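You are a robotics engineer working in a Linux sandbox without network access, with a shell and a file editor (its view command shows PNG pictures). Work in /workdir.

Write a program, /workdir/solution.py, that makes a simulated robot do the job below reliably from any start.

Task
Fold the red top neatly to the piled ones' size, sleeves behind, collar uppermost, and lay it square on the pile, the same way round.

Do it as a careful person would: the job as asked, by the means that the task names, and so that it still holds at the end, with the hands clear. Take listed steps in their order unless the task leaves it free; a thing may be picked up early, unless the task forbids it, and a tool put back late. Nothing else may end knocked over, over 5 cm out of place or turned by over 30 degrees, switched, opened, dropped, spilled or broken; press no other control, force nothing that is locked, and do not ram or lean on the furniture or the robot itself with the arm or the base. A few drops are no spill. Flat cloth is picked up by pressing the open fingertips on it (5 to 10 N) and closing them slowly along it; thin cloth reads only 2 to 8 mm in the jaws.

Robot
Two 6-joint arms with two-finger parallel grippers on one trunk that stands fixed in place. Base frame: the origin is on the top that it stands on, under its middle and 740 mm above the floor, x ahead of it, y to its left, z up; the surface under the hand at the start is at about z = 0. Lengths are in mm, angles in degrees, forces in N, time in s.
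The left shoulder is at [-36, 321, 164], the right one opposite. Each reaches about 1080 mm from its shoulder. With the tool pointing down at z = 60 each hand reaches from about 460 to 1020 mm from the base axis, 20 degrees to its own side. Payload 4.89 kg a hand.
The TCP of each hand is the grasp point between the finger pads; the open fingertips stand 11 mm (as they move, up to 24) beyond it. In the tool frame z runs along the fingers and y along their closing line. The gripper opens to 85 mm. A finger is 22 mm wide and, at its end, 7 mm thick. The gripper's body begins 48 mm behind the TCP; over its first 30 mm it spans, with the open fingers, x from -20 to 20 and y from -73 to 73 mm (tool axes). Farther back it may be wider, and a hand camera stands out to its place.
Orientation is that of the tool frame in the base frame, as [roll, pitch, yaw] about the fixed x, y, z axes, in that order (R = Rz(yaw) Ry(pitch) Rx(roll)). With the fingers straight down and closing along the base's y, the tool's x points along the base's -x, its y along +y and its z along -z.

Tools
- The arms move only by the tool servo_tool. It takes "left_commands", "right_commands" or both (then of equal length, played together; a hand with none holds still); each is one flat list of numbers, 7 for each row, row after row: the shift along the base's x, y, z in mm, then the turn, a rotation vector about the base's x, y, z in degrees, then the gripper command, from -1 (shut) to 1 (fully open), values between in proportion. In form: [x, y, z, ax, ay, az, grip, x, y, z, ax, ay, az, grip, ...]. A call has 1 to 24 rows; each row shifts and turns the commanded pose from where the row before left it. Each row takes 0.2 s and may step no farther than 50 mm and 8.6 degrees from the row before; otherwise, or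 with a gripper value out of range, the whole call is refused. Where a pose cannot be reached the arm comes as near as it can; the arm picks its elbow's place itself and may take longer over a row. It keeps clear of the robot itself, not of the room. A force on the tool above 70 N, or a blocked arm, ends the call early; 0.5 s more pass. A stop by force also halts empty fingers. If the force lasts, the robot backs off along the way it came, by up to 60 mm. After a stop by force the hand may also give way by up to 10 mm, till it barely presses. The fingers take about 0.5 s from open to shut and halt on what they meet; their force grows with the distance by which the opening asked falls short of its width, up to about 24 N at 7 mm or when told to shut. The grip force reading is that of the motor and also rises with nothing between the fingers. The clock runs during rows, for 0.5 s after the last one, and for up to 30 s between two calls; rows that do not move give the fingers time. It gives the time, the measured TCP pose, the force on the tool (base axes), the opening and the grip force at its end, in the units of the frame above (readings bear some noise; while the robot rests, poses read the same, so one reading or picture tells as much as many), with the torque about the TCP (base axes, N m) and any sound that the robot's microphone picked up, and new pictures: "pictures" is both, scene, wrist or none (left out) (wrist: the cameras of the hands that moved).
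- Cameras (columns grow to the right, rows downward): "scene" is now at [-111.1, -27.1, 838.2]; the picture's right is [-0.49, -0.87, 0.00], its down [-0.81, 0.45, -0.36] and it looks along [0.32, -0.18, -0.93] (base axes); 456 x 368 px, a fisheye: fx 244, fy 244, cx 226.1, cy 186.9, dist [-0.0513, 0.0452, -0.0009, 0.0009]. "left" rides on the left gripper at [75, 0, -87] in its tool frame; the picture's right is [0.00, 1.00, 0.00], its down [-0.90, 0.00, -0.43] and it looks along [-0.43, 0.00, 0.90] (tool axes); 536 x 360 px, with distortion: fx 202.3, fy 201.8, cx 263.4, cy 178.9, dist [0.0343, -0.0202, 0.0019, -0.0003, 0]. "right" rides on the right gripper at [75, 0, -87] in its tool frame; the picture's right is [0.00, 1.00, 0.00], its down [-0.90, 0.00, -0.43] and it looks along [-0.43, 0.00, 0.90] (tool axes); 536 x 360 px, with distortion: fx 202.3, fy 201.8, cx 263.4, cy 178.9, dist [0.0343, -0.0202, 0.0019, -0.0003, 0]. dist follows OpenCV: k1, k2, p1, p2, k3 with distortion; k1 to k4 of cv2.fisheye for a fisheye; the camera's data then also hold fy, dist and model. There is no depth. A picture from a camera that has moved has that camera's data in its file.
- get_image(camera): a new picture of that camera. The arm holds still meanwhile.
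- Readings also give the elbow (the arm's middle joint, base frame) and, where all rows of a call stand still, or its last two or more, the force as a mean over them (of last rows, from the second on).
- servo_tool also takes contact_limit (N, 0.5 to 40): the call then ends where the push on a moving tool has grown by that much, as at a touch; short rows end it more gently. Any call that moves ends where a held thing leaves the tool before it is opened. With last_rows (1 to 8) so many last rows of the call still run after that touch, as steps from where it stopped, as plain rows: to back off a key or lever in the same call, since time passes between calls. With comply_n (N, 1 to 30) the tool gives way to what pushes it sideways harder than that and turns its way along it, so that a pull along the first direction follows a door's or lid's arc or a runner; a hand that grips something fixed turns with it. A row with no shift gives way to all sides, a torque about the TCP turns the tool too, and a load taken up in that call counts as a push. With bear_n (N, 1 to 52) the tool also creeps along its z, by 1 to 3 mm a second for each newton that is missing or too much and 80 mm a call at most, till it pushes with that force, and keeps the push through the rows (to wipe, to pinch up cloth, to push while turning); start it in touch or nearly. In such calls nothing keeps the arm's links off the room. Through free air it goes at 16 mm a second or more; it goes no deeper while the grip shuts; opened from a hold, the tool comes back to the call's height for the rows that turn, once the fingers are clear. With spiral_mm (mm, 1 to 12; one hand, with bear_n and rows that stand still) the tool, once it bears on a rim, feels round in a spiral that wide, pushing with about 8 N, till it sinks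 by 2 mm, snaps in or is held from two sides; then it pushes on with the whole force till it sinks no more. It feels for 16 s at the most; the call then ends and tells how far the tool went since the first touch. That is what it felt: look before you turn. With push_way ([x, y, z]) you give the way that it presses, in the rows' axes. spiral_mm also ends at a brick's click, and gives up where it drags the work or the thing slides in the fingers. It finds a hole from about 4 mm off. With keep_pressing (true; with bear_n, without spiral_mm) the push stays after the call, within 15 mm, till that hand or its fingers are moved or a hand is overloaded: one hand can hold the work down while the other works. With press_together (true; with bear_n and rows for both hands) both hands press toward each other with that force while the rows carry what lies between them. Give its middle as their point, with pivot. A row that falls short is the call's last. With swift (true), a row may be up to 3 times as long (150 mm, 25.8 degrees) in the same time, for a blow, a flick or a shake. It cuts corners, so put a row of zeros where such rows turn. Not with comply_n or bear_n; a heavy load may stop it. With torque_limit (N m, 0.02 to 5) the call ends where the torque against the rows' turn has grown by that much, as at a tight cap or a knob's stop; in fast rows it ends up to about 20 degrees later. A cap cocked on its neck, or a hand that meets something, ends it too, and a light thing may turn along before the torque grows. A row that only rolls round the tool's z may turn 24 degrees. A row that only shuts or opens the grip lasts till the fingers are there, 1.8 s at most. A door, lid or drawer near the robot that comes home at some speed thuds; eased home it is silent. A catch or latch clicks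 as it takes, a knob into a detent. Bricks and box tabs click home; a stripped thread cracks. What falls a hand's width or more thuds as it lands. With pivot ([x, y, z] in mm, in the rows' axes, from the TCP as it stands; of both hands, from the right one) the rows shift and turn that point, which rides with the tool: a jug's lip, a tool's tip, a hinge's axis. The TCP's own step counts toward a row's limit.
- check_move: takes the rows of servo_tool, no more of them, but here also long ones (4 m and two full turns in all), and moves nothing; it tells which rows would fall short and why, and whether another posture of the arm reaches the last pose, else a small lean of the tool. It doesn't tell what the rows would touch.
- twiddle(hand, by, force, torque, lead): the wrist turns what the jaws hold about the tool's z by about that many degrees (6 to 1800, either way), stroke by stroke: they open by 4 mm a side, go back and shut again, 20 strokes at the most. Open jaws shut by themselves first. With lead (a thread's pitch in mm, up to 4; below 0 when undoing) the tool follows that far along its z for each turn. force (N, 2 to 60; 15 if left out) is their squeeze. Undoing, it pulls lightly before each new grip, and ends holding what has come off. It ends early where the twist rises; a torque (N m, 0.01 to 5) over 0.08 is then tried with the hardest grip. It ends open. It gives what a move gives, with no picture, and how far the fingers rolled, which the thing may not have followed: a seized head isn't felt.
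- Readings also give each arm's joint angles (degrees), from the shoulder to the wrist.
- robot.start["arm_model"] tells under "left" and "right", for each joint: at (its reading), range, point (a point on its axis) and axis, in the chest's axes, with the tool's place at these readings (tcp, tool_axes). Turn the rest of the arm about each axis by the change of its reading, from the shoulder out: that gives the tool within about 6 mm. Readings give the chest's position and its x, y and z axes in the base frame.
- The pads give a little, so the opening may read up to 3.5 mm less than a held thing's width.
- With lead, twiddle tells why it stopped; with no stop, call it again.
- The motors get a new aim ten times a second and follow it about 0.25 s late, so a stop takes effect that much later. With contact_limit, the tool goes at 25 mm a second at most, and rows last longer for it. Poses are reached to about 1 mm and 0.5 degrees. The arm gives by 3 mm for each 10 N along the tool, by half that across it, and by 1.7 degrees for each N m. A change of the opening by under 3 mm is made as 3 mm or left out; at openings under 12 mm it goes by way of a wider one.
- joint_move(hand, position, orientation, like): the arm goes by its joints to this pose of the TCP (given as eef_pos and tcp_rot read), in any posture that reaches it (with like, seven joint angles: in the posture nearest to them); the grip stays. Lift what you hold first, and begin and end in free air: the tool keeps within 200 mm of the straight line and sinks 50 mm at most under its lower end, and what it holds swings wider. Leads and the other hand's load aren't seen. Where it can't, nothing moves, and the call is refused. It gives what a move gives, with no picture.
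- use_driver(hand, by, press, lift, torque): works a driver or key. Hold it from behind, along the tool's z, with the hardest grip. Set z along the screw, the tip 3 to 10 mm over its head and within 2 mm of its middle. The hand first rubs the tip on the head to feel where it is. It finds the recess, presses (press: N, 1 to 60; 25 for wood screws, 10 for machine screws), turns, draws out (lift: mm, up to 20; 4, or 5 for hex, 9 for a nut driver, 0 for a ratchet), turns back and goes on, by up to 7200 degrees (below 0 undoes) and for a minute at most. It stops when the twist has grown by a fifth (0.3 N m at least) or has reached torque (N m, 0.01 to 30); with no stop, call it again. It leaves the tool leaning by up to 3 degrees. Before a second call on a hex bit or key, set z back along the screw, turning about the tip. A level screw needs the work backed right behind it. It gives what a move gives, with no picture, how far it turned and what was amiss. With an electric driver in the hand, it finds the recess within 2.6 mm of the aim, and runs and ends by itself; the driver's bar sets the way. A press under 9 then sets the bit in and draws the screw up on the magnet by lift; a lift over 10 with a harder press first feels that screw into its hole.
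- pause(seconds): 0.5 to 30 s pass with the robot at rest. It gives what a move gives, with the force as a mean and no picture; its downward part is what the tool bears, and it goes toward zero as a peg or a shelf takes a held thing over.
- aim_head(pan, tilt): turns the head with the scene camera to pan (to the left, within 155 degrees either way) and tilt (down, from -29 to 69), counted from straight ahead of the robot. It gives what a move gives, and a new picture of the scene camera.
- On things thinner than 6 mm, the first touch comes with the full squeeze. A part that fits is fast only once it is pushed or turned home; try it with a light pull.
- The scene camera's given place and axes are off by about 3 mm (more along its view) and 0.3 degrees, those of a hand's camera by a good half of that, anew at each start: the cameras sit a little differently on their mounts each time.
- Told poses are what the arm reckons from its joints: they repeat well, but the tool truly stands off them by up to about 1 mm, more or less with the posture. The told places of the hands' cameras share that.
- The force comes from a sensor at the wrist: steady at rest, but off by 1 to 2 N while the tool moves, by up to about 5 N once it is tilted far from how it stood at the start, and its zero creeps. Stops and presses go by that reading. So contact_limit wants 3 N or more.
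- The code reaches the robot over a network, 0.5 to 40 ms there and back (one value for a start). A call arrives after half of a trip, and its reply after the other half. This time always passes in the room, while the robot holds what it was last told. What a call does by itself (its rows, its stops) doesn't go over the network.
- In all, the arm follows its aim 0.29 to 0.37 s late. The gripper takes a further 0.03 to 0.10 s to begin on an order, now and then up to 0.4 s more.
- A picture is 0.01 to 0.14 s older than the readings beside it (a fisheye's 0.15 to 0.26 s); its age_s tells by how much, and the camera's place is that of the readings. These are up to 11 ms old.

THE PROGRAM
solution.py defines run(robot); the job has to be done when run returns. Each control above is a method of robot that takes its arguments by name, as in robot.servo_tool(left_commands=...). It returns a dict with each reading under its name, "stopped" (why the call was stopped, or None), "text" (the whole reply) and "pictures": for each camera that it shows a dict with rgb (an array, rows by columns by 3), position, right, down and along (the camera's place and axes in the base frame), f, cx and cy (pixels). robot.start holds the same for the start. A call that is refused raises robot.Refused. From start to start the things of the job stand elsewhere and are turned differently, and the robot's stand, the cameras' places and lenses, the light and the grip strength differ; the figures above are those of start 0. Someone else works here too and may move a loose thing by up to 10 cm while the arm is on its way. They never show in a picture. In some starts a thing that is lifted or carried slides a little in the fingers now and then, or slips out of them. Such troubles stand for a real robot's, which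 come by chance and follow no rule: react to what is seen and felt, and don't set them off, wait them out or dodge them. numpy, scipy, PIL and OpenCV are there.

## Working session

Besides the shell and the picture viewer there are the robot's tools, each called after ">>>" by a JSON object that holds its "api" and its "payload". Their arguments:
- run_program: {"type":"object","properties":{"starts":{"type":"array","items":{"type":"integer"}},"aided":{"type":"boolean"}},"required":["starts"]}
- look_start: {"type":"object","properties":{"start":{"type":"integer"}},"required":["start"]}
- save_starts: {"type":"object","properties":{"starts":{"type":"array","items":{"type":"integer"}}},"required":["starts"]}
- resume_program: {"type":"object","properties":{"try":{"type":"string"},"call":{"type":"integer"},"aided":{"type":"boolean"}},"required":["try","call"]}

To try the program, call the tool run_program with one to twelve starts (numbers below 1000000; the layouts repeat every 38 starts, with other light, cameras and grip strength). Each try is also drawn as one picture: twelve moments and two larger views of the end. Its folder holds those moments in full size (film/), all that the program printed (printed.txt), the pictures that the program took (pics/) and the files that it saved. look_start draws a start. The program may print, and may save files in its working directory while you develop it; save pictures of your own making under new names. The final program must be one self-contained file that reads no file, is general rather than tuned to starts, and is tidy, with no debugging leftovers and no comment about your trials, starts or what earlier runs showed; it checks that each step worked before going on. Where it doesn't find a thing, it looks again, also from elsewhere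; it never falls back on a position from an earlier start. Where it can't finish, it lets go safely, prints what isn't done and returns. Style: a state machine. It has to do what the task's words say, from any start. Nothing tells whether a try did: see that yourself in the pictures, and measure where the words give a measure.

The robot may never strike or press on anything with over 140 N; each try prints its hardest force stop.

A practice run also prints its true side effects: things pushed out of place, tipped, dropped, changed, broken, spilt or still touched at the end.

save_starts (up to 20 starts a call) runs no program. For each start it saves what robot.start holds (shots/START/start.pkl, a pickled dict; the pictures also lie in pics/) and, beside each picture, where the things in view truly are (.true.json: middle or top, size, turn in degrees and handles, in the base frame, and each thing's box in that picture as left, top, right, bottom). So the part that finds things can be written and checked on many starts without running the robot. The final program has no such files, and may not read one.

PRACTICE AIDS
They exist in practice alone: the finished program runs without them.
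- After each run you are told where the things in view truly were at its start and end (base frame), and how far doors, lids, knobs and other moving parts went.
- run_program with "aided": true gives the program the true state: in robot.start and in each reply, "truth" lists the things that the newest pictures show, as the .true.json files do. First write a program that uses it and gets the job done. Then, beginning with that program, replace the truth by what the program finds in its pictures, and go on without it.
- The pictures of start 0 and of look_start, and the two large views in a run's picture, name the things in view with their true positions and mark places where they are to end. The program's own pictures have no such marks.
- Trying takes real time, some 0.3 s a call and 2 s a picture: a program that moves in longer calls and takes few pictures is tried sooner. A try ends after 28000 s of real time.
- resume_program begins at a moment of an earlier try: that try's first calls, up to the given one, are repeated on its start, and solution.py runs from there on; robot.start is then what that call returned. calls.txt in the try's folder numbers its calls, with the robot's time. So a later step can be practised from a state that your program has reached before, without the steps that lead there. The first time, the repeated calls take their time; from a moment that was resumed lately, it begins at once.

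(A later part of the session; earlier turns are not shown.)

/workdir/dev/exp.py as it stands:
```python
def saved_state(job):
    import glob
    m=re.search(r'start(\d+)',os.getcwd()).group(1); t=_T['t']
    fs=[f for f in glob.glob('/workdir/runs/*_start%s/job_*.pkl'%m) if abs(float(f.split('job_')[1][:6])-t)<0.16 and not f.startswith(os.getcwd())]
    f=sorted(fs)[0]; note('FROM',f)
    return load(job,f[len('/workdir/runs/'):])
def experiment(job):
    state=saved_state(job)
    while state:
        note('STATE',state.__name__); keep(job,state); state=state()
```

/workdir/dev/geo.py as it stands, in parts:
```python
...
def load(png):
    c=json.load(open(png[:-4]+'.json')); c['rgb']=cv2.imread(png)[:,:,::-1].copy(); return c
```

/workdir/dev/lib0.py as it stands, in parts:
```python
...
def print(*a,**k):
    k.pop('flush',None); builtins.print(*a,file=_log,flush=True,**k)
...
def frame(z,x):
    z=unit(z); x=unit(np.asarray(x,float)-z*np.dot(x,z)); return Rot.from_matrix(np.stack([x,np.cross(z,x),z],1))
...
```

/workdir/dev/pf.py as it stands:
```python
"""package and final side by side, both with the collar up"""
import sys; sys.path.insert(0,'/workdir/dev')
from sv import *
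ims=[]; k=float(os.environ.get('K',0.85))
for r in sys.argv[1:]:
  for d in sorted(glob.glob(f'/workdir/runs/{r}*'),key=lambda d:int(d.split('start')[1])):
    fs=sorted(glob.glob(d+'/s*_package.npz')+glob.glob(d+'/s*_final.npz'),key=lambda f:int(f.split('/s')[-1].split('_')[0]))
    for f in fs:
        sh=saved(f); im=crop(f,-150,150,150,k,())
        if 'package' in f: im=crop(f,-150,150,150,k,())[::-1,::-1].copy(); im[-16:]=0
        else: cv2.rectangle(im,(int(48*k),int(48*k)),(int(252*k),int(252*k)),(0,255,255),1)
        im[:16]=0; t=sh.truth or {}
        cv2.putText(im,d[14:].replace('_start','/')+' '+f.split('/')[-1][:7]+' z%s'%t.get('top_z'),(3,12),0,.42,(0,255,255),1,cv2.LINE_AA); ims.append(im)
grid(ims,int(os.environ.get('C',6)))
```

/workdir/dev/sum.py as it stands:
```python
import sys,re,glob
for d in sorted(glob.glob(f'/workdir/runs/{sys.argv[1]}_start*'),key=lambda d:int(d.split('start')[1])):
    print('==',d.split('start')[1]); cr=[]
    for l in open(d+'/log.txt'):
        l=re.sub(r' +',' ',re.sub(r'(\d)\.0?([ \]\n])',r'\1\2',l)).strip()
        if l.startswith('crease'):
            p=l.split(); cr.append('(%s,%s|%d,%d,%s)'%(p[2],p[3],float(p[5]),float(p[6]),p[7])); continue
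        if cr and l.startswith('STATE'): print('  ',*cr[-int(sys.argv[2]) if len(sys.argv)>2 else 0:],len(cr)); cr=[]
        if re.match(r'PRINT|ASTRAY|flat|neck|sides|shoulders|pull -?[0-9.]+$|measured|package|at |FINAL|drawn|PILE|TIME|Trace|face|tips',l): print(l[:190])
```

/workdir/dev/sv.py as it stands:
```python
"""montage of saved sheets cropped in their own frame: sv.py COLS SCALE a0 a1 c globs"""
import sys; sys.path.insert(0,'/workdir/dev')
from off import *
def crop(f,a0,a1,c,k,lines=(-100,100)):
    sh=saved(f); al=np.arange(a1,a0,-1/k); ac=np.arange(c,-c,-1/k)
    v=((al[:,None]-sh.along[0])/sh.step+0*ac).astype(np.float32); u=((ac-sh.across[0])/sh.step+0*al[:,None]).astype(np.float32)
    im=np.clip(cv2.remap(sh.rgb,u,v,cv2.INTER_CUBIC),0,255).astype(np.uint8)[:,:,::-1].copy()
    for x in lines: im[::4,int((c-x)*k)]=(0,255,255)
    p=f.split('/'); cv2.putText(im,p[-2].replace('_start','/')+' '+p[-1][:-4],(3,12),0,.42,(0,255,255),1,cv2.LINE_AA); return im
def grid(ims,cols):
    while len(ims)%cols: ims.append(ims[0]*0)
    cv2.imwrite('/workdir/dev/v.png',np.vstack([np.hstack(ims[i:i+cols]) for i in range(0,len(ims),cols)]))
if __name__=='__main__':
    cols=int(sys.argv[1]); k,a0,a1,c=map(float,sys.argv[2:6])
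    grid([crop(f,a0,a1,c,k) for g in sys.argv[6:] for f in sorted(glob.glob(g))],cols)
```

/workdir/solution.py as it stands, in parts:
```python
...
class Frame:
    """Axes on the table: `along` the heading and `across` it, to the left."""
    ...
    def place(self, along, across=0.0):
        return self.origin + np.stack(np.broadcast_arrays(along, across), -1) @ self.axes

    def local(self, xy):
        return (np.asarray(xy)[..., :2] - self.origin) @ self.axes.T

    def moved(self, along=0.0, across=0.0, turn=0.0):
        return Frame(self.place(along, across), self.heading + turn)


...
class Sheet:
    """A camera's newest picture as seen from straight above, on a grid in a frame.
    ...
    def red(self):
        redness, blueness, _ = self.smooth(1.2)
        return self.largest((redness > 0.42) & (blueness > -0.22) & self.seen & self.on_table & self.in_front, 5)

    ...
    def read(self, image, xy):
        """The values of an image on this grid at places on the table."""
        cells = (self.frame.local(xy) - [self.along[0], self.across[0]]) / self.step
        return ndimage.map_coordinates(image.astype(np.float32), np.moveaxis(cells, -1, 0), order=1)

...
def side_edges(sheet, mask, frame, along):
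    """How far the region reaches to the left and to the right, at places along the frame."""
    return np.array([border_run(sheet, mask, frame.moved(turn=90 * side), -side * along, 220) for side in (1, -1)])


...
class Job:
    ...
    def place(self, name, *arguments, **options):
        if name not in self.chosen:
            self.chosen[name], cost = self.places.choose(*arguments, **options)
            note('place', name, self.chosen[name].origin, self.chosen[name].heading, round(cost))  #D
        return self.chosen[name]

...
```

```bash
cd /workdir; python3 dev/sum.py 038 | cut -c1-230; K=1.0 C=5 python3 dev/pf.py 038
```

```text
== 69
measured [201 195] [2 2 1 4] fill 95.2
measured [195 191] [1 1 1 7] fill 93.6
flat [394 14] 2.9 length 406 width 312
tips 11.4 0 10.2 -7
face 184.2
neck [257 -4] true None front True TRUE 0
flat [410 15] 0.7 length 415 width 280
tips 15.1 0 3 27
face 37.3
neck [273 0] true None front False TRUE 0
   (46,51|315,-30,125) (45,49|275,-100,100) (19,23|235,-152,100) (1,-1|223,-190,100) 4
PRINT draw_crease: a side does not follow its sleeve
   (55,39|315,-30,125) (31,31|350,-99,100) (-5,19|350,-151,100) (-1,21|310,-159,100) (1,21|270,-168,100) (1,21|230,-174,100) (1,17|190,-172,100) (-1,11|150,-163,100) (1,9|130,-153,100) (1,9|130,-155,100) 10
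flat [400 7] 1.1 length 418 width 308
tips 12.8 -12 6.6 -12
face 41.5
neck [261 -12] true None front False TRUE 0
   (68,68|315,-30,125) (61,60|275,-97,100) (31,39|235,-149,100) (13,7|211,-201,100) (1,-5|229,-231,100) 5
   (67,59|315,-30,125) (49,59|275,-97,100) (31,37|235,-149,100) (9,5|217,-201,100) (-3,-9|229,-221,100) 5
sides [93 95 96 98 98 98 98 98 96 93 93 93 93 93 93 92 90] [ 94 97 98 98 97 94 93 97 100 97 94 87 76 76 85 89 77] true neck None
shoulders 63 [365 347] hang 368
pull 0.3
pull 0.9
pull 1.5
drawn 470 lower [131 10] -2.4 hem -1 width 194
measured [200 196] [2 3 2 5] fill 94.9
measured [195 191] [1 1 1 7] fill 93.7
measured [196 202] [2 2 4 2] fill 93.6
package 1.4 196.7 202.7 out 3.7 pile 204.4 199.6
at [2 6] []
measured [205 205] [1 4 2 2] fill 94
package 0.2 206.4 205.7 out 4.3 pile 204.4 199.6
FINAL [-6 -4] astray [7 7] [] true neck None
PRINT Done.
== 70
measured [198 196] [6 2 2 3] fill 95
measured [190 191] [7 0 0 1] fill 94.2
flat [397 -6] -2.1 length 395 width 300
tips 12.2 14 9.5 23
face 60.2
neck [262 19] true None front False TRUE 0
   (71,71|315,-30,125) (56,68|275,-97,100) (32,33|235,-149,100) (9,13|232,-201,100) (-1,3|220,-218,100) 5
   (51,47|315,-30,125) (41,47|275,-99,100) (27,27|235,-151,100) (-1,-3|235,-203,100) 4
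sides [ 96 98 101 103 104 104 101 99 96 95 95 95 96 96 96 96 96] [ 86 92 98 100 98 98 97 94 88 85 83 83 83 86 90 97 85] true neck None
shoulders 65 [355 341] hang 339
pull 0.7
pull 0.9
pull 1.9
drawn 470 lower [179 23] -2.4 hem 18 width 204
measured [198 195] [5 1 2 2] fill 95.2
measured [190 191] [7 1 1 0] fill 93.9
measured [196 205] [4 5 2 1] fill 91.6
package 2.1 196.6 206 out 5.4 pile 200.1 199.1
at [-13 4] []
measured [205 204] [4 8 5 3] fill 90.2
package -4 206.1 204.6 out 8 pile 200.1 199.1
FINAL [ -4 -11] astray [ 7 13] [] true neck None
PRINT Done.
== 71
measured [200 194] [2 2 1 3] fill 95
measured [195 191] [1 2 1 7] fill 93.2
flat [401 14] 1.1 length 412 width 319
tips 13.6 22 11 19
face 50.9
neck [262 21] true None front False TRUE 0
   (60,67|315,-30,125) (47,54|275,-98,100) (23,21|235,-150,100) (0,-6|241,-198,100) 4
   (57,43|315,-30,125) (27,17|350,-98,100) (7,3|375,-139,100) (3,-1|375,-152,100) 4
sides [80 90 93 95 95 93 92 90 92 90 92 90 90 90 87 87 89] [ 96 100 100 100 100 100 98 97 92 90 92 88 79 77 82 84 88] true neck None
shoulders 65 [368 357] hang 363.5
pull 0.1
pull 1
pull 1.9
drawn 470 lower [127 11] -0.5 hem -10 width 194
measured [199 195] [2 2 1 4] fill 95.2
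measured [194 190] [0 2 1 7] fill 93.6
measured [195 202] [2 1 4 4] fill 93.6
package 0.4 196 202.8 out 3.9 pile 202.9 199.4
at [-4 2] []
measured [206 202] [4 8 2 5] fill 91.5
package 1.9 207.4 203.2 out 7.6 pile 202.9 199.4
FINAL [-4 1] astray [6 3] [] true neck None
PRINT Done.
== 72
measured [201 195] [1 3 2 7] fill 94.5
measured [194 189] [1 1 0 7] fill 94
flat [395 2] -0.7 length 411 width 308
tips 11.7 26 6.6 29
face 46.7
neck [264 26] true None front False TRUE 0
   (62,66|315,-30,125) (51,60|275,-98,100) (29,22|235,-150,100) (5,-2|256,-202,100) (-1,-5|277,-211,100) 5
   (51,49|315,-30,125) (39,49|275,-99,100) (19,29|235,-151,100) (5,1|205,-189,100) (-1,-5|217,-201,100) 5
sides [ 95 96 99 101 102 101 101 99 97 95 92 90 92 90 93 95 95] [95 97 98 98 97 95 93 91 89 86 86 79 79 82 83 84 89] true neck None
shoulders 65 [373 351] hang 363
pull 0.9
pull 2.4
drawn 470 lower [131 11] 0 hem -6 width 200
measured [202 195] [2 2 3 8] fill 94.2
measured [194 189] [1 1 1 7] fill 94
measured [200 200] [5 2 3 2] fill 93.3
package 2.1 200.6 200.6 out 4.7 pile 202.7 198.3
at [-11 1] []
measured [210 204] [3 3 1 6] fill 93.4
package 1.3 210.8 205 out 5.6 pile 202.7 198.3
FINAL [-1 7] astray [ 5 11] [] true neck None
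PRINT Done.
== 73
measured [197 192] [6 2 1 2] fill 95.4
measured [192 195] [7 1 1 2] fill 93.3
flat [416 21] 1.4 length 401 width 295
tips 16.4 -10 4.6 17
face 35.7
neck [275 -10] true None front False TRUE 0
   (66,32|315,-30,125) (27,15|350,-97,100) (13,11|375,-134,100) (1,-1|375,-161,100) 4
   (51,25|315,-30,125) (15,5|350,-99,100) (1,1|375,-115,100) 3
sides [87 89 91 93 95 95 93 92 87 87 89 94 98 96 93 92 92] [83 83 83 85 85 86 88 88 89 91 89 88 88 86 91 92 89] true neck None
shoulders 65 [350 359] hang 337.5
pull 0
pull 0.2
pull 0.5
drawn 470 lower [161 24] -3.3 hem -2 width 173
measured [195 193] [6 2 2 3] fill 95.6
measured [189 194] [6 0 1 1] fill 94.4
measured [194 209] [6 2 4 3] fill 90.2
package 3.6 195.1 209.8 out 5.7 pile 202.6 198
at [-7 -3] []
measured [210 208] [ 8 16 7 2] fill 84.9
package -1.4 210.9 209.5 out 16.4 pile 202.6 198
FINAL [-3 -5] astray [ 7 11] ['a part of it sticks out'] true neck None
PRINT verify: the top on the pile is not right: a part of it sticks out
flat [410 8] 0.4 length 417 width 305
tips 9.1 -4 5.3 31
face 69.7
neck [272 -4] true None front False TRUE 0
   (63,58|315,-30,125) (41,36|275,-98,100) (20,10|290,-150,100) (-1,-15|320,-183,100) 4
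   (49,47|315,-30,125) (33,29|275,-99,100) (15,13|287,-152,100) (5,9|293,-182,100) (1,5|281,-194,100) 5
sides [ 91 96 98 99 99 98 93 92 94 95 96 97 98 98 96 101 101] [ 98 100 103 101 100 98 97 94 92 90 88 85 79 74 77 79 79] true neck None
shoulders 65 [365 354] hang 368.5
pull 0.7
pull 1.3
drawn 470 lower [127 7] -0.5 hem -5 width 193.5
measured [197 192] [6 2 2 3] fill 95.2
measured [193 195] [7 1 1 1] fill 93.1
measured [201 203] [4 1 2 1] fill 94.1
package 0.4 202.4 204.1 out 3.8 pile 203.7 201.8
at [-3 -1] []
measured [208 219] [ 2 9 2 12] fill 88.5
package -0.7 209 220.2 out 12.2 pile 203.7 201.8
FINAL [-2 3] astray [ 5 12] [] true neck None
PRINT Done.
== 75
measured [201 193] [1 3 1 5] fill 95.7
measured [196 191] [1 1 1 7] fill 93.6
flat [412 6] 0.7 length 420 width 314
tips 15.8 16 10.7 14
face 49.7
neck [276 15] true None front False TRUE 0
   (68,60|315,-30,125) (55,60|275,-97,100) (33,33|235,-149,100) (9,-1|235,-201,100) (-1,-9|265,-219,100) 5
   (61,52|315,-30,125) (44,42|275,-98,100) (26,14|281,-150,100) (4,2|316,-194,100) 4
sides [ 95 98 100 101 101 101 98 96 95 95 96 98 99 99 99 98 96] [92 95 97 98 98 98 97 92 91 89 85 85 85 85 86 85 89] true neck None
shoulders 65 [368 356] hang 378
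pull 1.4
drawn 470 lower [129 -1] 1 hem 7 width 191
measured [202 196] [ 2 2 1 10] fill 94.1
measured [196 191] [1 2 1 7] fill 93.7
measured [209 205] [4 2 3 2] fill 91
package 1.2 210.3 205.5 out 3.6 pile 204.9 199.9
at [-10 0] []
measured [203 216] [1 4 1 6] fill 92.5
package -1.4 204.1 216.9 out 5.7 pile 204.9 199.9
FINAL [-13 5] astray [13 13] [] true neck None
PRINT Done.
```

View /workdir/dev/v.png

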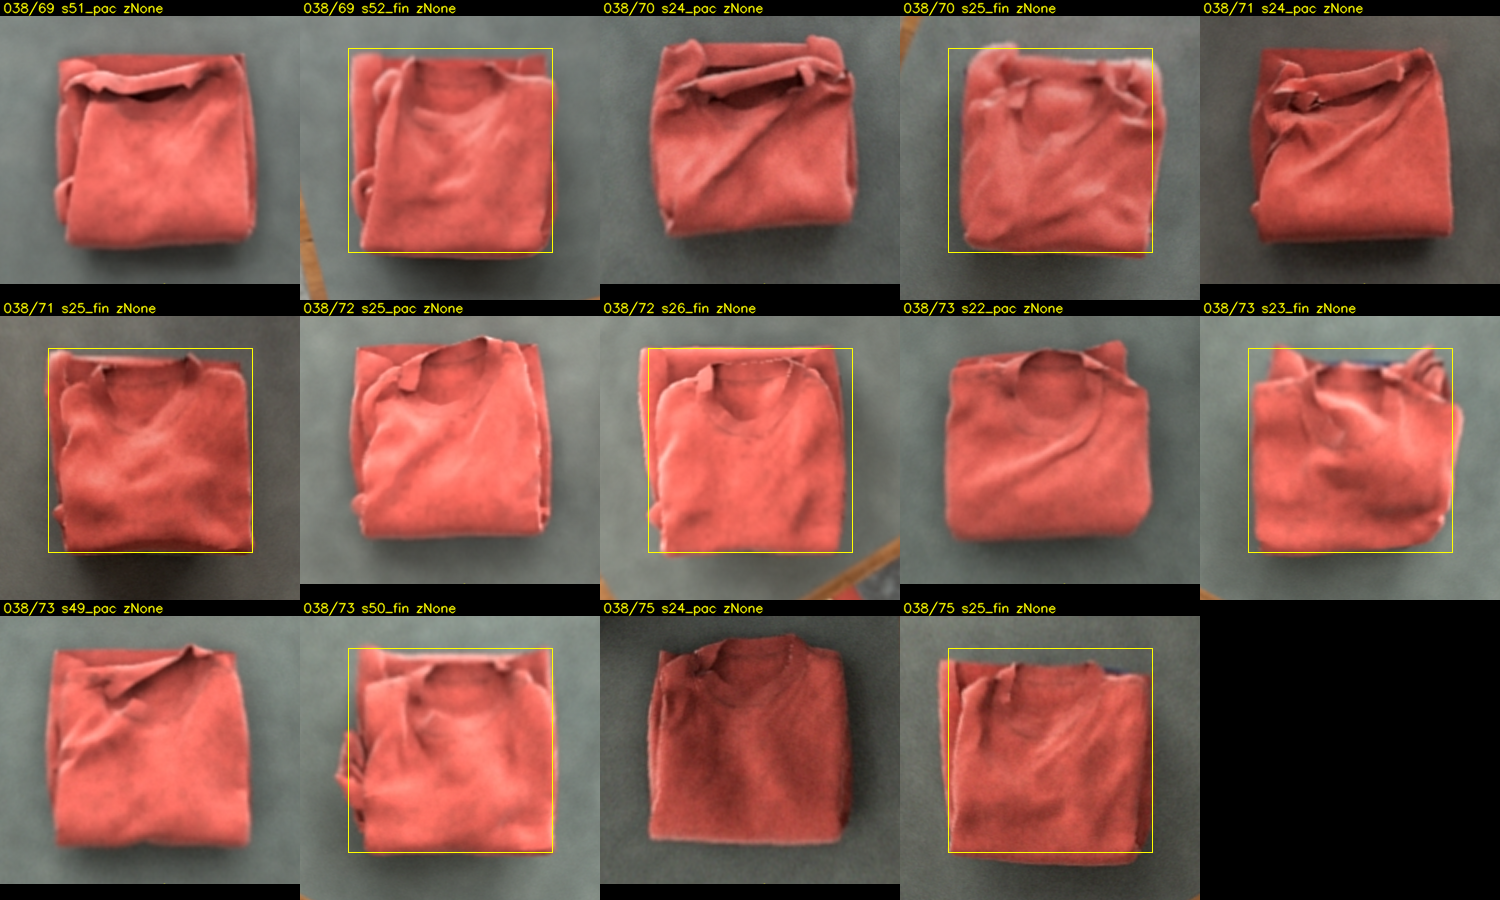

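```bash
cd /workdir; ls runs/038_start73 | tr '\n' ' ' | cut -c1-1500; echo; grep -h "^pile" runs/038_start7[03]/log.txt | cut -c1-200; grep -h TOPZ runs/037_start62/log.txt | cut -c1-600 | head -2
python3 - <<'EOF'
import cv2,numpy as np,glob
def g(p,k=-1): return cv2.imread(sorted(glob.glob('runs/'+p))[k])
ims=[g('038_start70/s*pile.png',0),g('038_start73/s*pile.png',0),g('038_start73/s*strip.png'),g('038_start73/s*final.png'),g('038_start69/s*strip.png'),g('038_start69/s*final.png')]
ims=[cv2.resize(i,None,fx=520/i.shape[0],fy=520/i.shape[0],interpolation=cv2.INTER_CUBIC) for i in ims]
rows=[np.hstack(ims[:3]),np.hstack(ims[3:])]
w=max(r.shape[1] for r in rows)
cv2.imwrite('dev/v.png',np.vstack([np.pad(r,((0,0),(0,w-r.shape[1]),(0,0))) for r in rows]))
EOF
```

```text
calls.txt film film.png job_0000.0_survey.pkl job_0002.6_clear_shoulder.pkl job_0019.1_choose_places.pkl job_0020.5_take_heap.pkl job_0033.6_hand_over.pkl job_0045.3_hand_over.pkl job_0065.9_stretch.pkl job_0079.3_take_hem.pkl job_0097.8_read_face.pkl job_0102.4_take_cuff.pkl job_0112.5_draw_crease.pkl job_0118.6_lay_sleeve.pkl job_0125.7_fold_corner.pkl job_0128.1_take_cuff.pkl job_0138.0_draw_crease.pkl job_0140.8_lay_sleeve.pkl job_0145.5_fold_corner.pkl job_0155.0_take_shoulders.pkl job_0168.0_fold_in_half.pkl job_0176.1_lay_on_pile.pkl job_0200.8_verify.pkl job_0206.9_start_over.pkl job_0207.8_take_heap.pkl job_0212.7_hand_over.pkl job_0231.7_hand_over.pkl job_0253.0_hand_over.pkl job_0274.7_stretch.pkl job_0287.9_take_hem.pkl job_0308.8_read_face.pkl job_0313.3_take_cuff.pkl job_0323.4_draw_crease.pkl job_0333.6_lay_sleeve.pkl job_0340.7_fold_corner.pkl job_0354.7_take_cuff.pkl job_0364.9_draw_crease.pkl job_0370.0_lay_sleeve.pkl job_0374.7_fold_corner.pkl job_0388.0_take_shoulders.pkl job_0401.1_fold_in_half.pkl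 job_0408.4_lay_on_pile.pkl job_0430.4_verify.pkl log.txt pics printed.txt s01_pile.npz s01_pile.png s02_tip.npz s02_tip.png s03_tip.npz s03_tip.png s04_tip.npz s04_tip.png s05_hem.npz s05_hem.png s06_flat.npz s06_flat.png s07_neck.npz s07_neck.png s08_flat.npz s08_flat.png s09_crease.npz s09_crease.png s10_crease.npz s10_crease.png s11_crease.npz s11_crease.png s12_crease.npz s12_crease.png s13_flat.npz s13_flat.png s14_flat.npz s14_flat.png s15_crease.npz s15_

pile Pile(frame=Frame(origin=([ 529., -248.]), heading=(247.83412250730686)), length=(200.00702912721817), width=(199.00434696556889), height=50.0) 32.8
pile Pile(frame=Frame(origin=([ 529., -248.]), heading=(247.82162681354671)), length=(200.10806915130343), width=(199.0794811941543), height=50.0) 31.5
pile Pile(frame=Frame(origin=([ 540., -247.]), heading=(252.99513723923374)), length=(203.64181052584775), width=(200.85375812686516), height=50.0) 33.6
pile Pile(frame=Frame(origin=([ 544., -243.]), heading=(253.0163988895145)), length=(202.62501912552432), width=(197.95333004483444), height=50.0) 31.6
pile Pile(frame=Frame(origin=([ 539., -247.]), heading=(253.04717185963074)), length=(203.66554836436356), width=(201.7632712655146), height=50.0) 34.7
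TOPZ {'name': 'red thermal top', 'centre': [531.0, -288.0, 68.0], 'corners': [[487.0, -179.0, 66.0], [395.0, -355.0, 52.0], [547.0, -434.0, 57.0], [642.0, -272.0, 70.0]], 'top_z': 97.0, 'lies_open': 0.22, 'neck': [473.0, -376.0, 58.0]}
TOPZ (-65, 55) 95.0
```

View /workdir/dev/v.png

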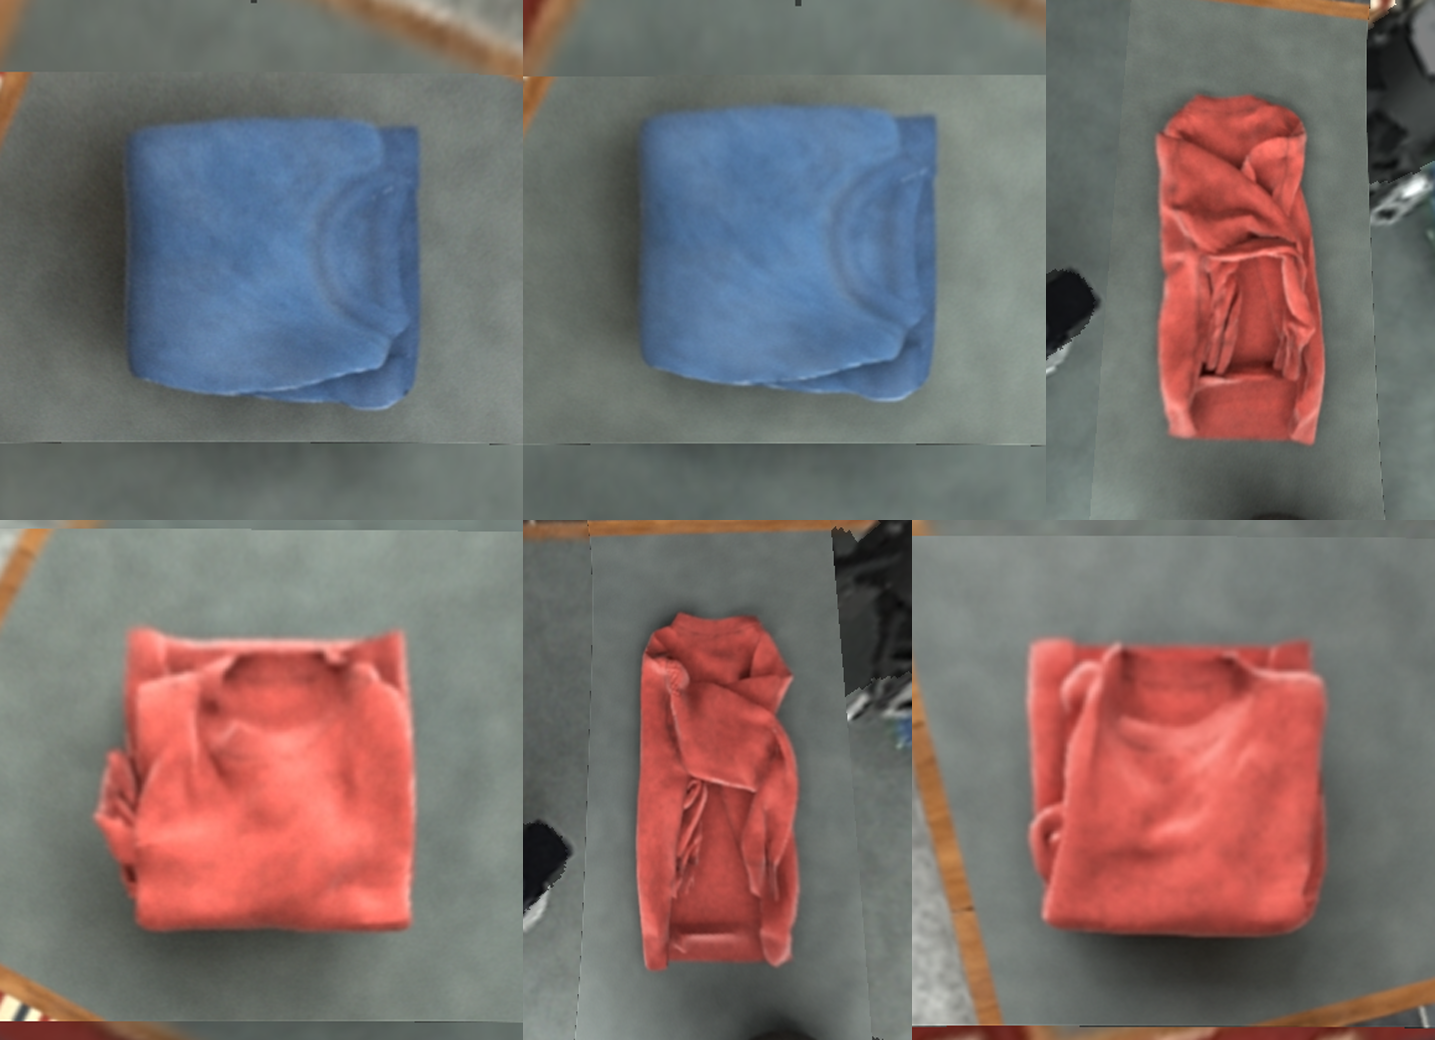

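View /workdir/runs/038_start73/film.png

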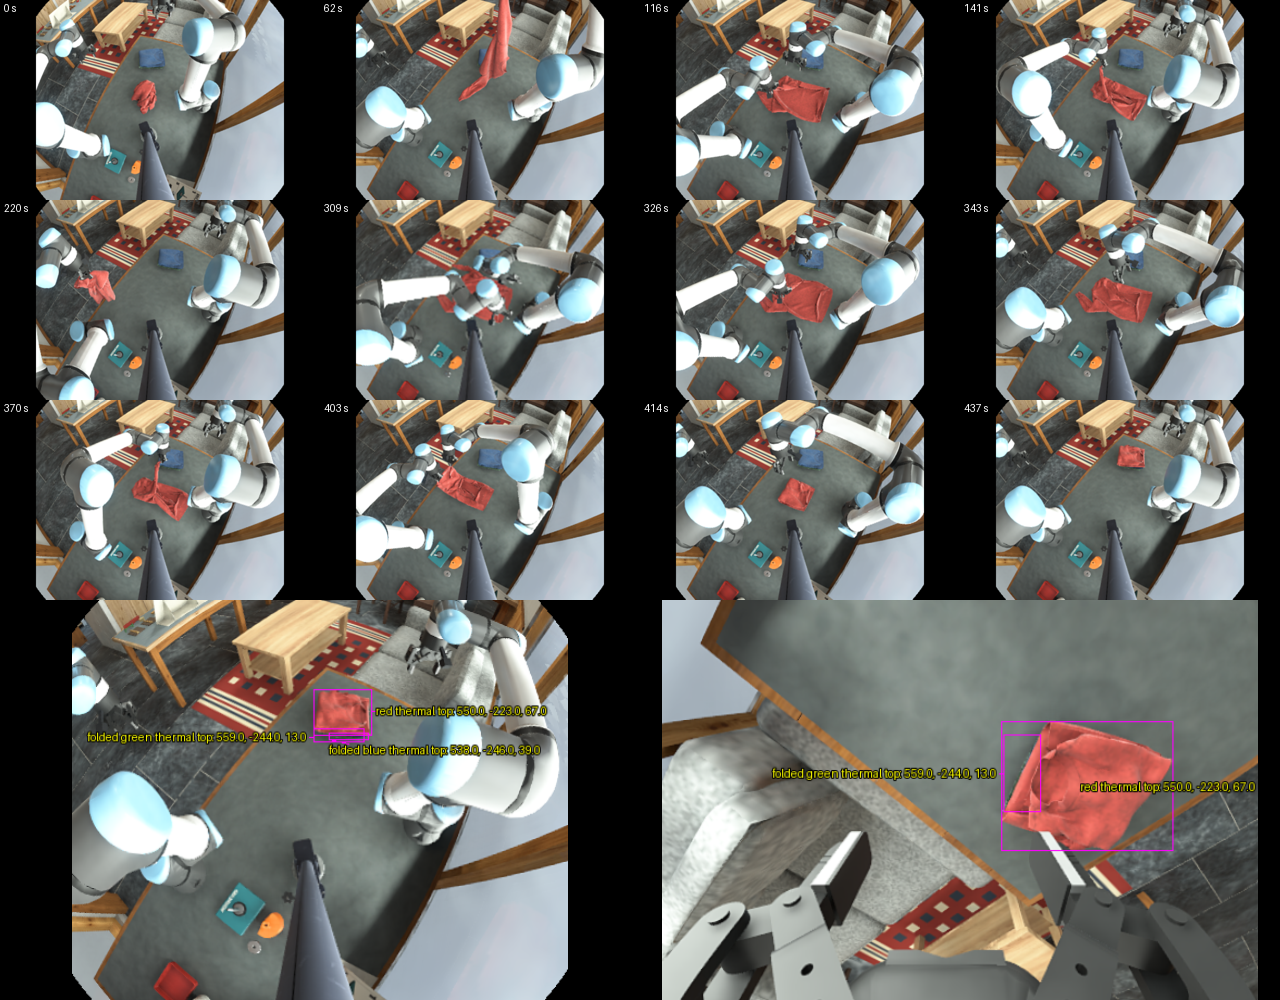

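```bash
cd /workdir; ls shots | tr '\n' ' '; python3 - <<'EOF'
import cv2,numpy as np,glob,json
for n in (32,35,34):
    for f in glob.glob(f'shots/{n}/pics/*scene*.true.json'):
        d=json.load(open(f))
        for t in (d if isinstance(d,list) else d.get('things',d)):
            if 'folded' in str(t): print(n,t)
fs=sorted(glob.glob('runs/038_start70/pics/*.png'))
print(len(fs),[f.split('/')[-1] for f in fs[:14]])
ims=[]
for f in [f for f in fs if 'scene' not in f][:6]:
    i=cv2.imread(f); ims.append(np.clip(i*1.5,0,255).astype(np.uint8))
cv2.imwrite('dev/v.png',np.vstack([np.hstack(ims[:3]),np.hstack(ims[3:6])]))
EOF
```

```text
0 1 10 11 12 13 14 15 16 17 18 19 2 20 21 22 23 24 25 26 27 28 29 3 30 31 32 33 34 35 36 37 4 5 6 7 8 9 32 {'name': 'folded blue thermal top', 'centre': [530.0, -248.0, 39.0], 'size': [203.0, 204.0, 26.0], 'yaw': 161.0, 'tilt': 0, 'foot_top_z': [26.0, 52.0], 'box': [342, 139, 391, 198]}
32 {'name': 'folded green thermal top', 'centre': [553.0, -244.0, 13.0], 'size': [203.0, 204.0, 26.0], 'yaw': 158.0, 'tilt': 0, 'foot_top_z': [-2.0, 28.0], 'box': [340, 142, 366, 198]}
35 {'name': 'folded blue thermal top', 'centre': [538.0, -246.0, 39.0], 'size': [203.0, 204.0, 26.0], 'yaw': 166.0, 'tilt': 0, 'foot_top_z': [26.0, 52.0], 'box': [213, 180, 260, 217]}
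35 {'name': 'folded green thermal top', 'centre': [559.0, -244.0, 13.0], 'size': [203.0, 204.0, 26.0], 'yaw': 163.0, 'tilt': 0, 'foot_top_z': [-2.0, 28.0], 'box': [212, 186, 256, 221]}
34 {'name': 'folded blue thermal top', 'centre': [539.0, -199.0, 39.0], 'size': [203.0, 204.0, 26.0], 'yaw': 105.0, 'tilt': 0, 'foot_top_z': [26.0, 52.0], 'box': [257, 94, 307, 138]}
34 {'name': 'folded green thermal top', 'centre': [541.0, -210.0, 13.0], 'size': [203.0, 204.0, 26.0], 'yaw': 102.0, 'tilt': 0, 'foot_top_z': [-2.0, 28.0], 'box': [257, 113, 306, 139]}
66 ['000_left.png', '000_right.png', '000_scene.png', '002_scene.png', '006_right.png', '006_scene.png', '009_scene.png', '010_left.png', '010_right.png', '010_scene.png', '011_scene.png', '016_scene.png', '017_scene.png', '025_scene.png']
```

View /workdir/dev/v.png

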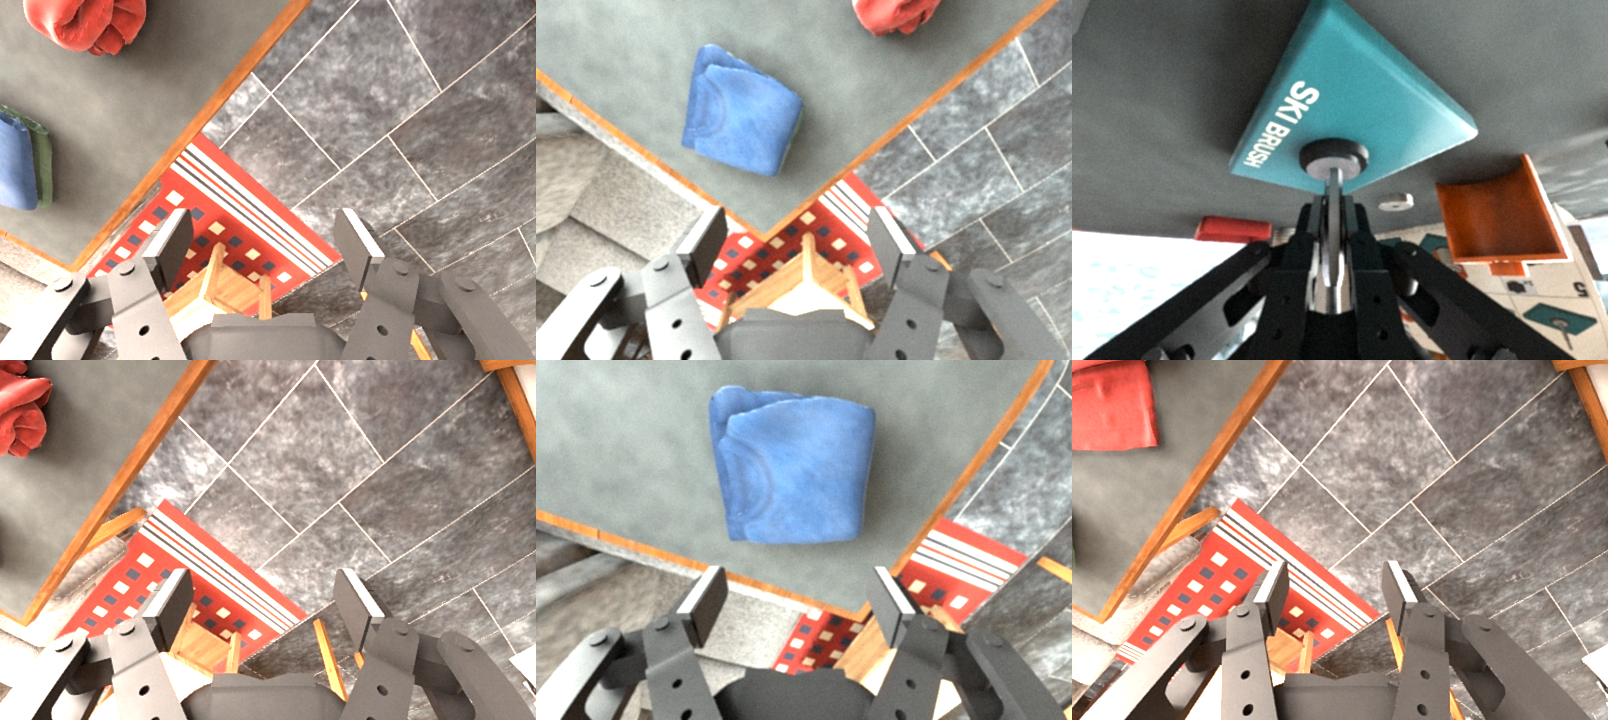

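```bash
cd /workdir; cat dev/flats.py | head -30; cat > dev/track.py <<'EOF'
import sys,glob,re,numpy as np,os
src=open('/workdir/solution.py').read().split('# ================= dev only')[0]
exec(src); note=lambda *a:None
def load(f):
    d=np.load(f); s=Sheet.__new__(Sheet); s.tint=d['tint'].astype(np.float32); s.rgb=d['rgb'].astype(np.float32); s.seen=d['seen']; s.on_table=d['on_table']; s.along=d['along']; s.across=d['across']
    s.frame=Frame(d['frame'][:2],d['frame'][2]); s.step=s.along[1]-s.along[0]; s.xy=s.frame.place(s.along[:,None],s.across); s.in_front=s.seen|True; return s
if __name__=='__main__':
  for r in sys.argv[1:]:
    for d in sorted(glob.glob(f'/workdir/runs/{r}*')):
        fs=sorted(glob.glob(d+'/s*.npz'),key=lambda f:int(os.path.basename(f).split('_')[0][1:]))
        st=[i for i,f in enumerate(fs) if 'strip' in f]
        for i in st:
            j=max(k for k in range(i) if 'neck' in fs[k]); body=load(fs[i]).frame
            cam=body.local(np.array([-111,-27]))[1]
            out=[]
            for k in range(j+1,i+1):
                nm=fs[k].split('_')[-1][:-4]
                if nm=='crease' and 'crease' in fs[k+1]: continue
                s=load(fs[k]); m=s.red()
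                e=np.array([56+side_edges(s,m,body.moved(across=56*sd),np.arange(220,361,10.))[int(sd<0)] for sd in (1,-1)])
                f=lambda x:'%d,%d'%(np.median(x[:5]),np.median(x[-5:])) if np.median(x)<125 else '-'
                out.append(f'{nm[:2]} L{f(e[0])} R{f(e[1])}')
            print(d[-11:],'cam %d'%cam,' | '.join(out[1:]))
EOF
python3 dev/track.py 038 037 036
```

```text
"""for each strip: the flat view before it, the state after the first side, and the strip"""
import sys; sys.path.insert(0,'/workdir/dev')
from sv import *
ims=[]; k=float(os.environ.get('K',0.62))
for r in sys.argv[1:]:
  for d in sorted(glob.glob(f'/workdir/runs/{r}*'),key=lambda d:int(d.split('start')[1])):
    fs=sorted(glob.glob(d+'/s*.npz'),key=lambda f:int(f.split('/s')[-1].split('_')[0]))
    for j,f in enumerate(fs):
      if 'strip' in f:
        n=[i for i in range(j) if 'neck' in fs[i]][-1]
        flats=[i for i in range(n,j) if 'flat' in fs[i]]
        ims+=[crop(g,-50,460,190,k) for g in (fs[n-1],fs[flats[2]],f)]
grid(ims,int(os.environ.get('C',6)))
038_start69 cam 321 cr L- R83,85 | fl L- R69,56 | fl L- R79,79 | cr L79,81 R161,89 | fl L87,56 R75,56 | st L93,92 R94,85
038_start70 cam 356 cr L107,56 R81,93 | fl L- R87,56 | fl L- R81,93 | cr L81,87 R87,93 | fl L91,56 R91,56 | st L95,96 R83,92
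038_start71 cam 330 cr L56,56 R82,84 | fl L- R77,56 | fl L- R85,85 | cr L85,89 R83,87 | fl L87,56 R75,56 | st L90,87 R91,84
038_start72 cam 332 cr L56,56 R81,85 | fl L- R91,56 | fl L- R87,89 | cr L81,85 R241,89 | fl L85,56 R91,56 | st L92,95 R85,84
038_start73 cam 325 cr L- R83,89 | fl L- R85,56 | fl L- R89,93 | cr L83,91 R89,91 | fl L89,56 R87,56 | st L89,92 R89,91
038_start73 cam 333 cr L56,56 R81,75 | fl L- R89,56 | fl L- R87,81 | cr L83,95 R87,79 | fl L91,56 R87,56 | st L96,101 R88,79
038_start75 cam -330 cr L- R81,81 | fl L103,56 R81,56 | fl L- R85,87 | cr L86,92 R56,56 | fl L91,56 R81,56 | st L96,98 R85,86
037_start62 cam 347 cr L- R85,87 | fl L- R91,56 | fl L- R93,93 | cr L81,97 R91,89 | fl L83,56 R91,56 | st L95,101 R93,91
036_start53 cam -328 cr L- R85,89 | fl L89,56 R89,56 | fl L- R97,93 | cr L85,93 R91,89 | fl L93,56 R89,56 | st L84,86 R100,95
036_start54 cam 317 cr L- R81,83 | fl L- R85,56 | fl L- R77,79 | cr L85,89 R83,89 | fl L103,56 R85,56 | fl L89,56 R85,56 | st L92,92 R82,82
036_start55 cam 340 cr L- R81,85 | fl L- R85,56 | fl L- R81,81 | cr L81,81 R157,87 | fl L56,56 R56,56 | st L95,93 R79,77
036_start56 cam 328 cr L56,56 R84,82 | fl L- R95,56 | fl L- R85,85 | cr L85,89 R93,91 | fl L105,56 R93,56 | st L98,98 R88,89
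036_start57 cam -368 cr L- R81,93 | fl L56,56 R81,56 | fl L- R91,103 | cr L90,80 R56,56 | fl L109,56 R81,56 | st L98,82 R93,103
036_start58 cam -316 cr L- R81,87 | fl L- R83,56 | fl L- R89,89 | cr L79,56 R85,123 | fl L89,56 R85,56 | st L81,93 R94,94
```

```bash
cd /workdir; ls runs/038_start69 | grep png | tr '\n' ' '; python3 - <<'EOF'
import cv2,numpy as np,glob
fs=sorted(glob.glob('runs/038_start69/s*.png'))
fs=[f for f in fs if 12<=int(f.split('/s')[-1][:2])<=32 and ('crease' in f or 'flat' in f)]
ims=[cv2.imread(f) for f in fs]
ims=[cv2.resize(i,None,fx=300/i.shape[1],fy=300/i.shape[1],interpolation=cv2.INTER_CUBIC)[:330] for i in ims]
ims=[np.pad(i,((0,330-i.shape[0]),(0,0),(0,0))) for i in ims]
while len(ims)%5: ims.append(ims[0]*0)
cv2.imwrite('dev/v.png',np.vstack([np.hstack(ims[k:k+5]) for k in range(0,len(ims),5)]))
EOF
K=0.6 C=6 python3 dev/flats.py 038 2>&1 | tail -1; cp dev/v.png dev/v2.png;  python3 - <<'EOF'
import cv2,numpy as np,glob
fs=sorted(glob.glob('/workdir/runs/038_start69/s*.png'))
fs=[f for f in fs if 12<=int(f.split('/s')[-1][:2])<=32 and ('crease' in f or 'flat' in f)]
ims=[cv2.imread(f) for f in fs]
ims=[cv2.resize(i,(250,int(250*i.shape[0]/i.shape[1])),interpolation=cv2.INTER_CUBIC)[:270] for i in ims]
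ims=[np.pad(i,((0,270-i.shape[0]),(0,0),(0,0))) for i in ims]
while len(ims)%6: ims.append(ims[0]*0)
cv2.imwrite('/workdir/dev/v.png',np.vstack([np.hstack(ims[k:k+6]) for k in range(0,len(ims),6)]))
EOF
```

```text
film.png s01_pile.png s02_tip.png s03_tip.png s04_tip.png s05_hem.png s06_flat.png s07_neck.png s08_flat.png s09_tip.png s10_hem.png s11_flat.png s12_neck.png s13_flat.png s14_crease.png s15_crease.png s16_crease.png s17_crease.png s18_flat.png s19_flat.png s20_crease.png s21_crease.png s22_crease.png s23_crease.png s24_crease.png s25_crease.png s26_crease.png s27_crease.png s28_crease.png s29_crease.png s30_tip.png s31_hem.png s32_flat.png s33_neck.png s34_flat.png s35_crease.png s36_crease.png s37_crease.png s38_crease.png s39_crease.png s40_flat.png s41_flat.png s42_crease.png s43_crease.png s44_crease.png s45_crease.png s46_crease.png s47_flat.png s48_strip.png s49_drawn.png s50_pile.png s51_package.png s52_final.png 
```

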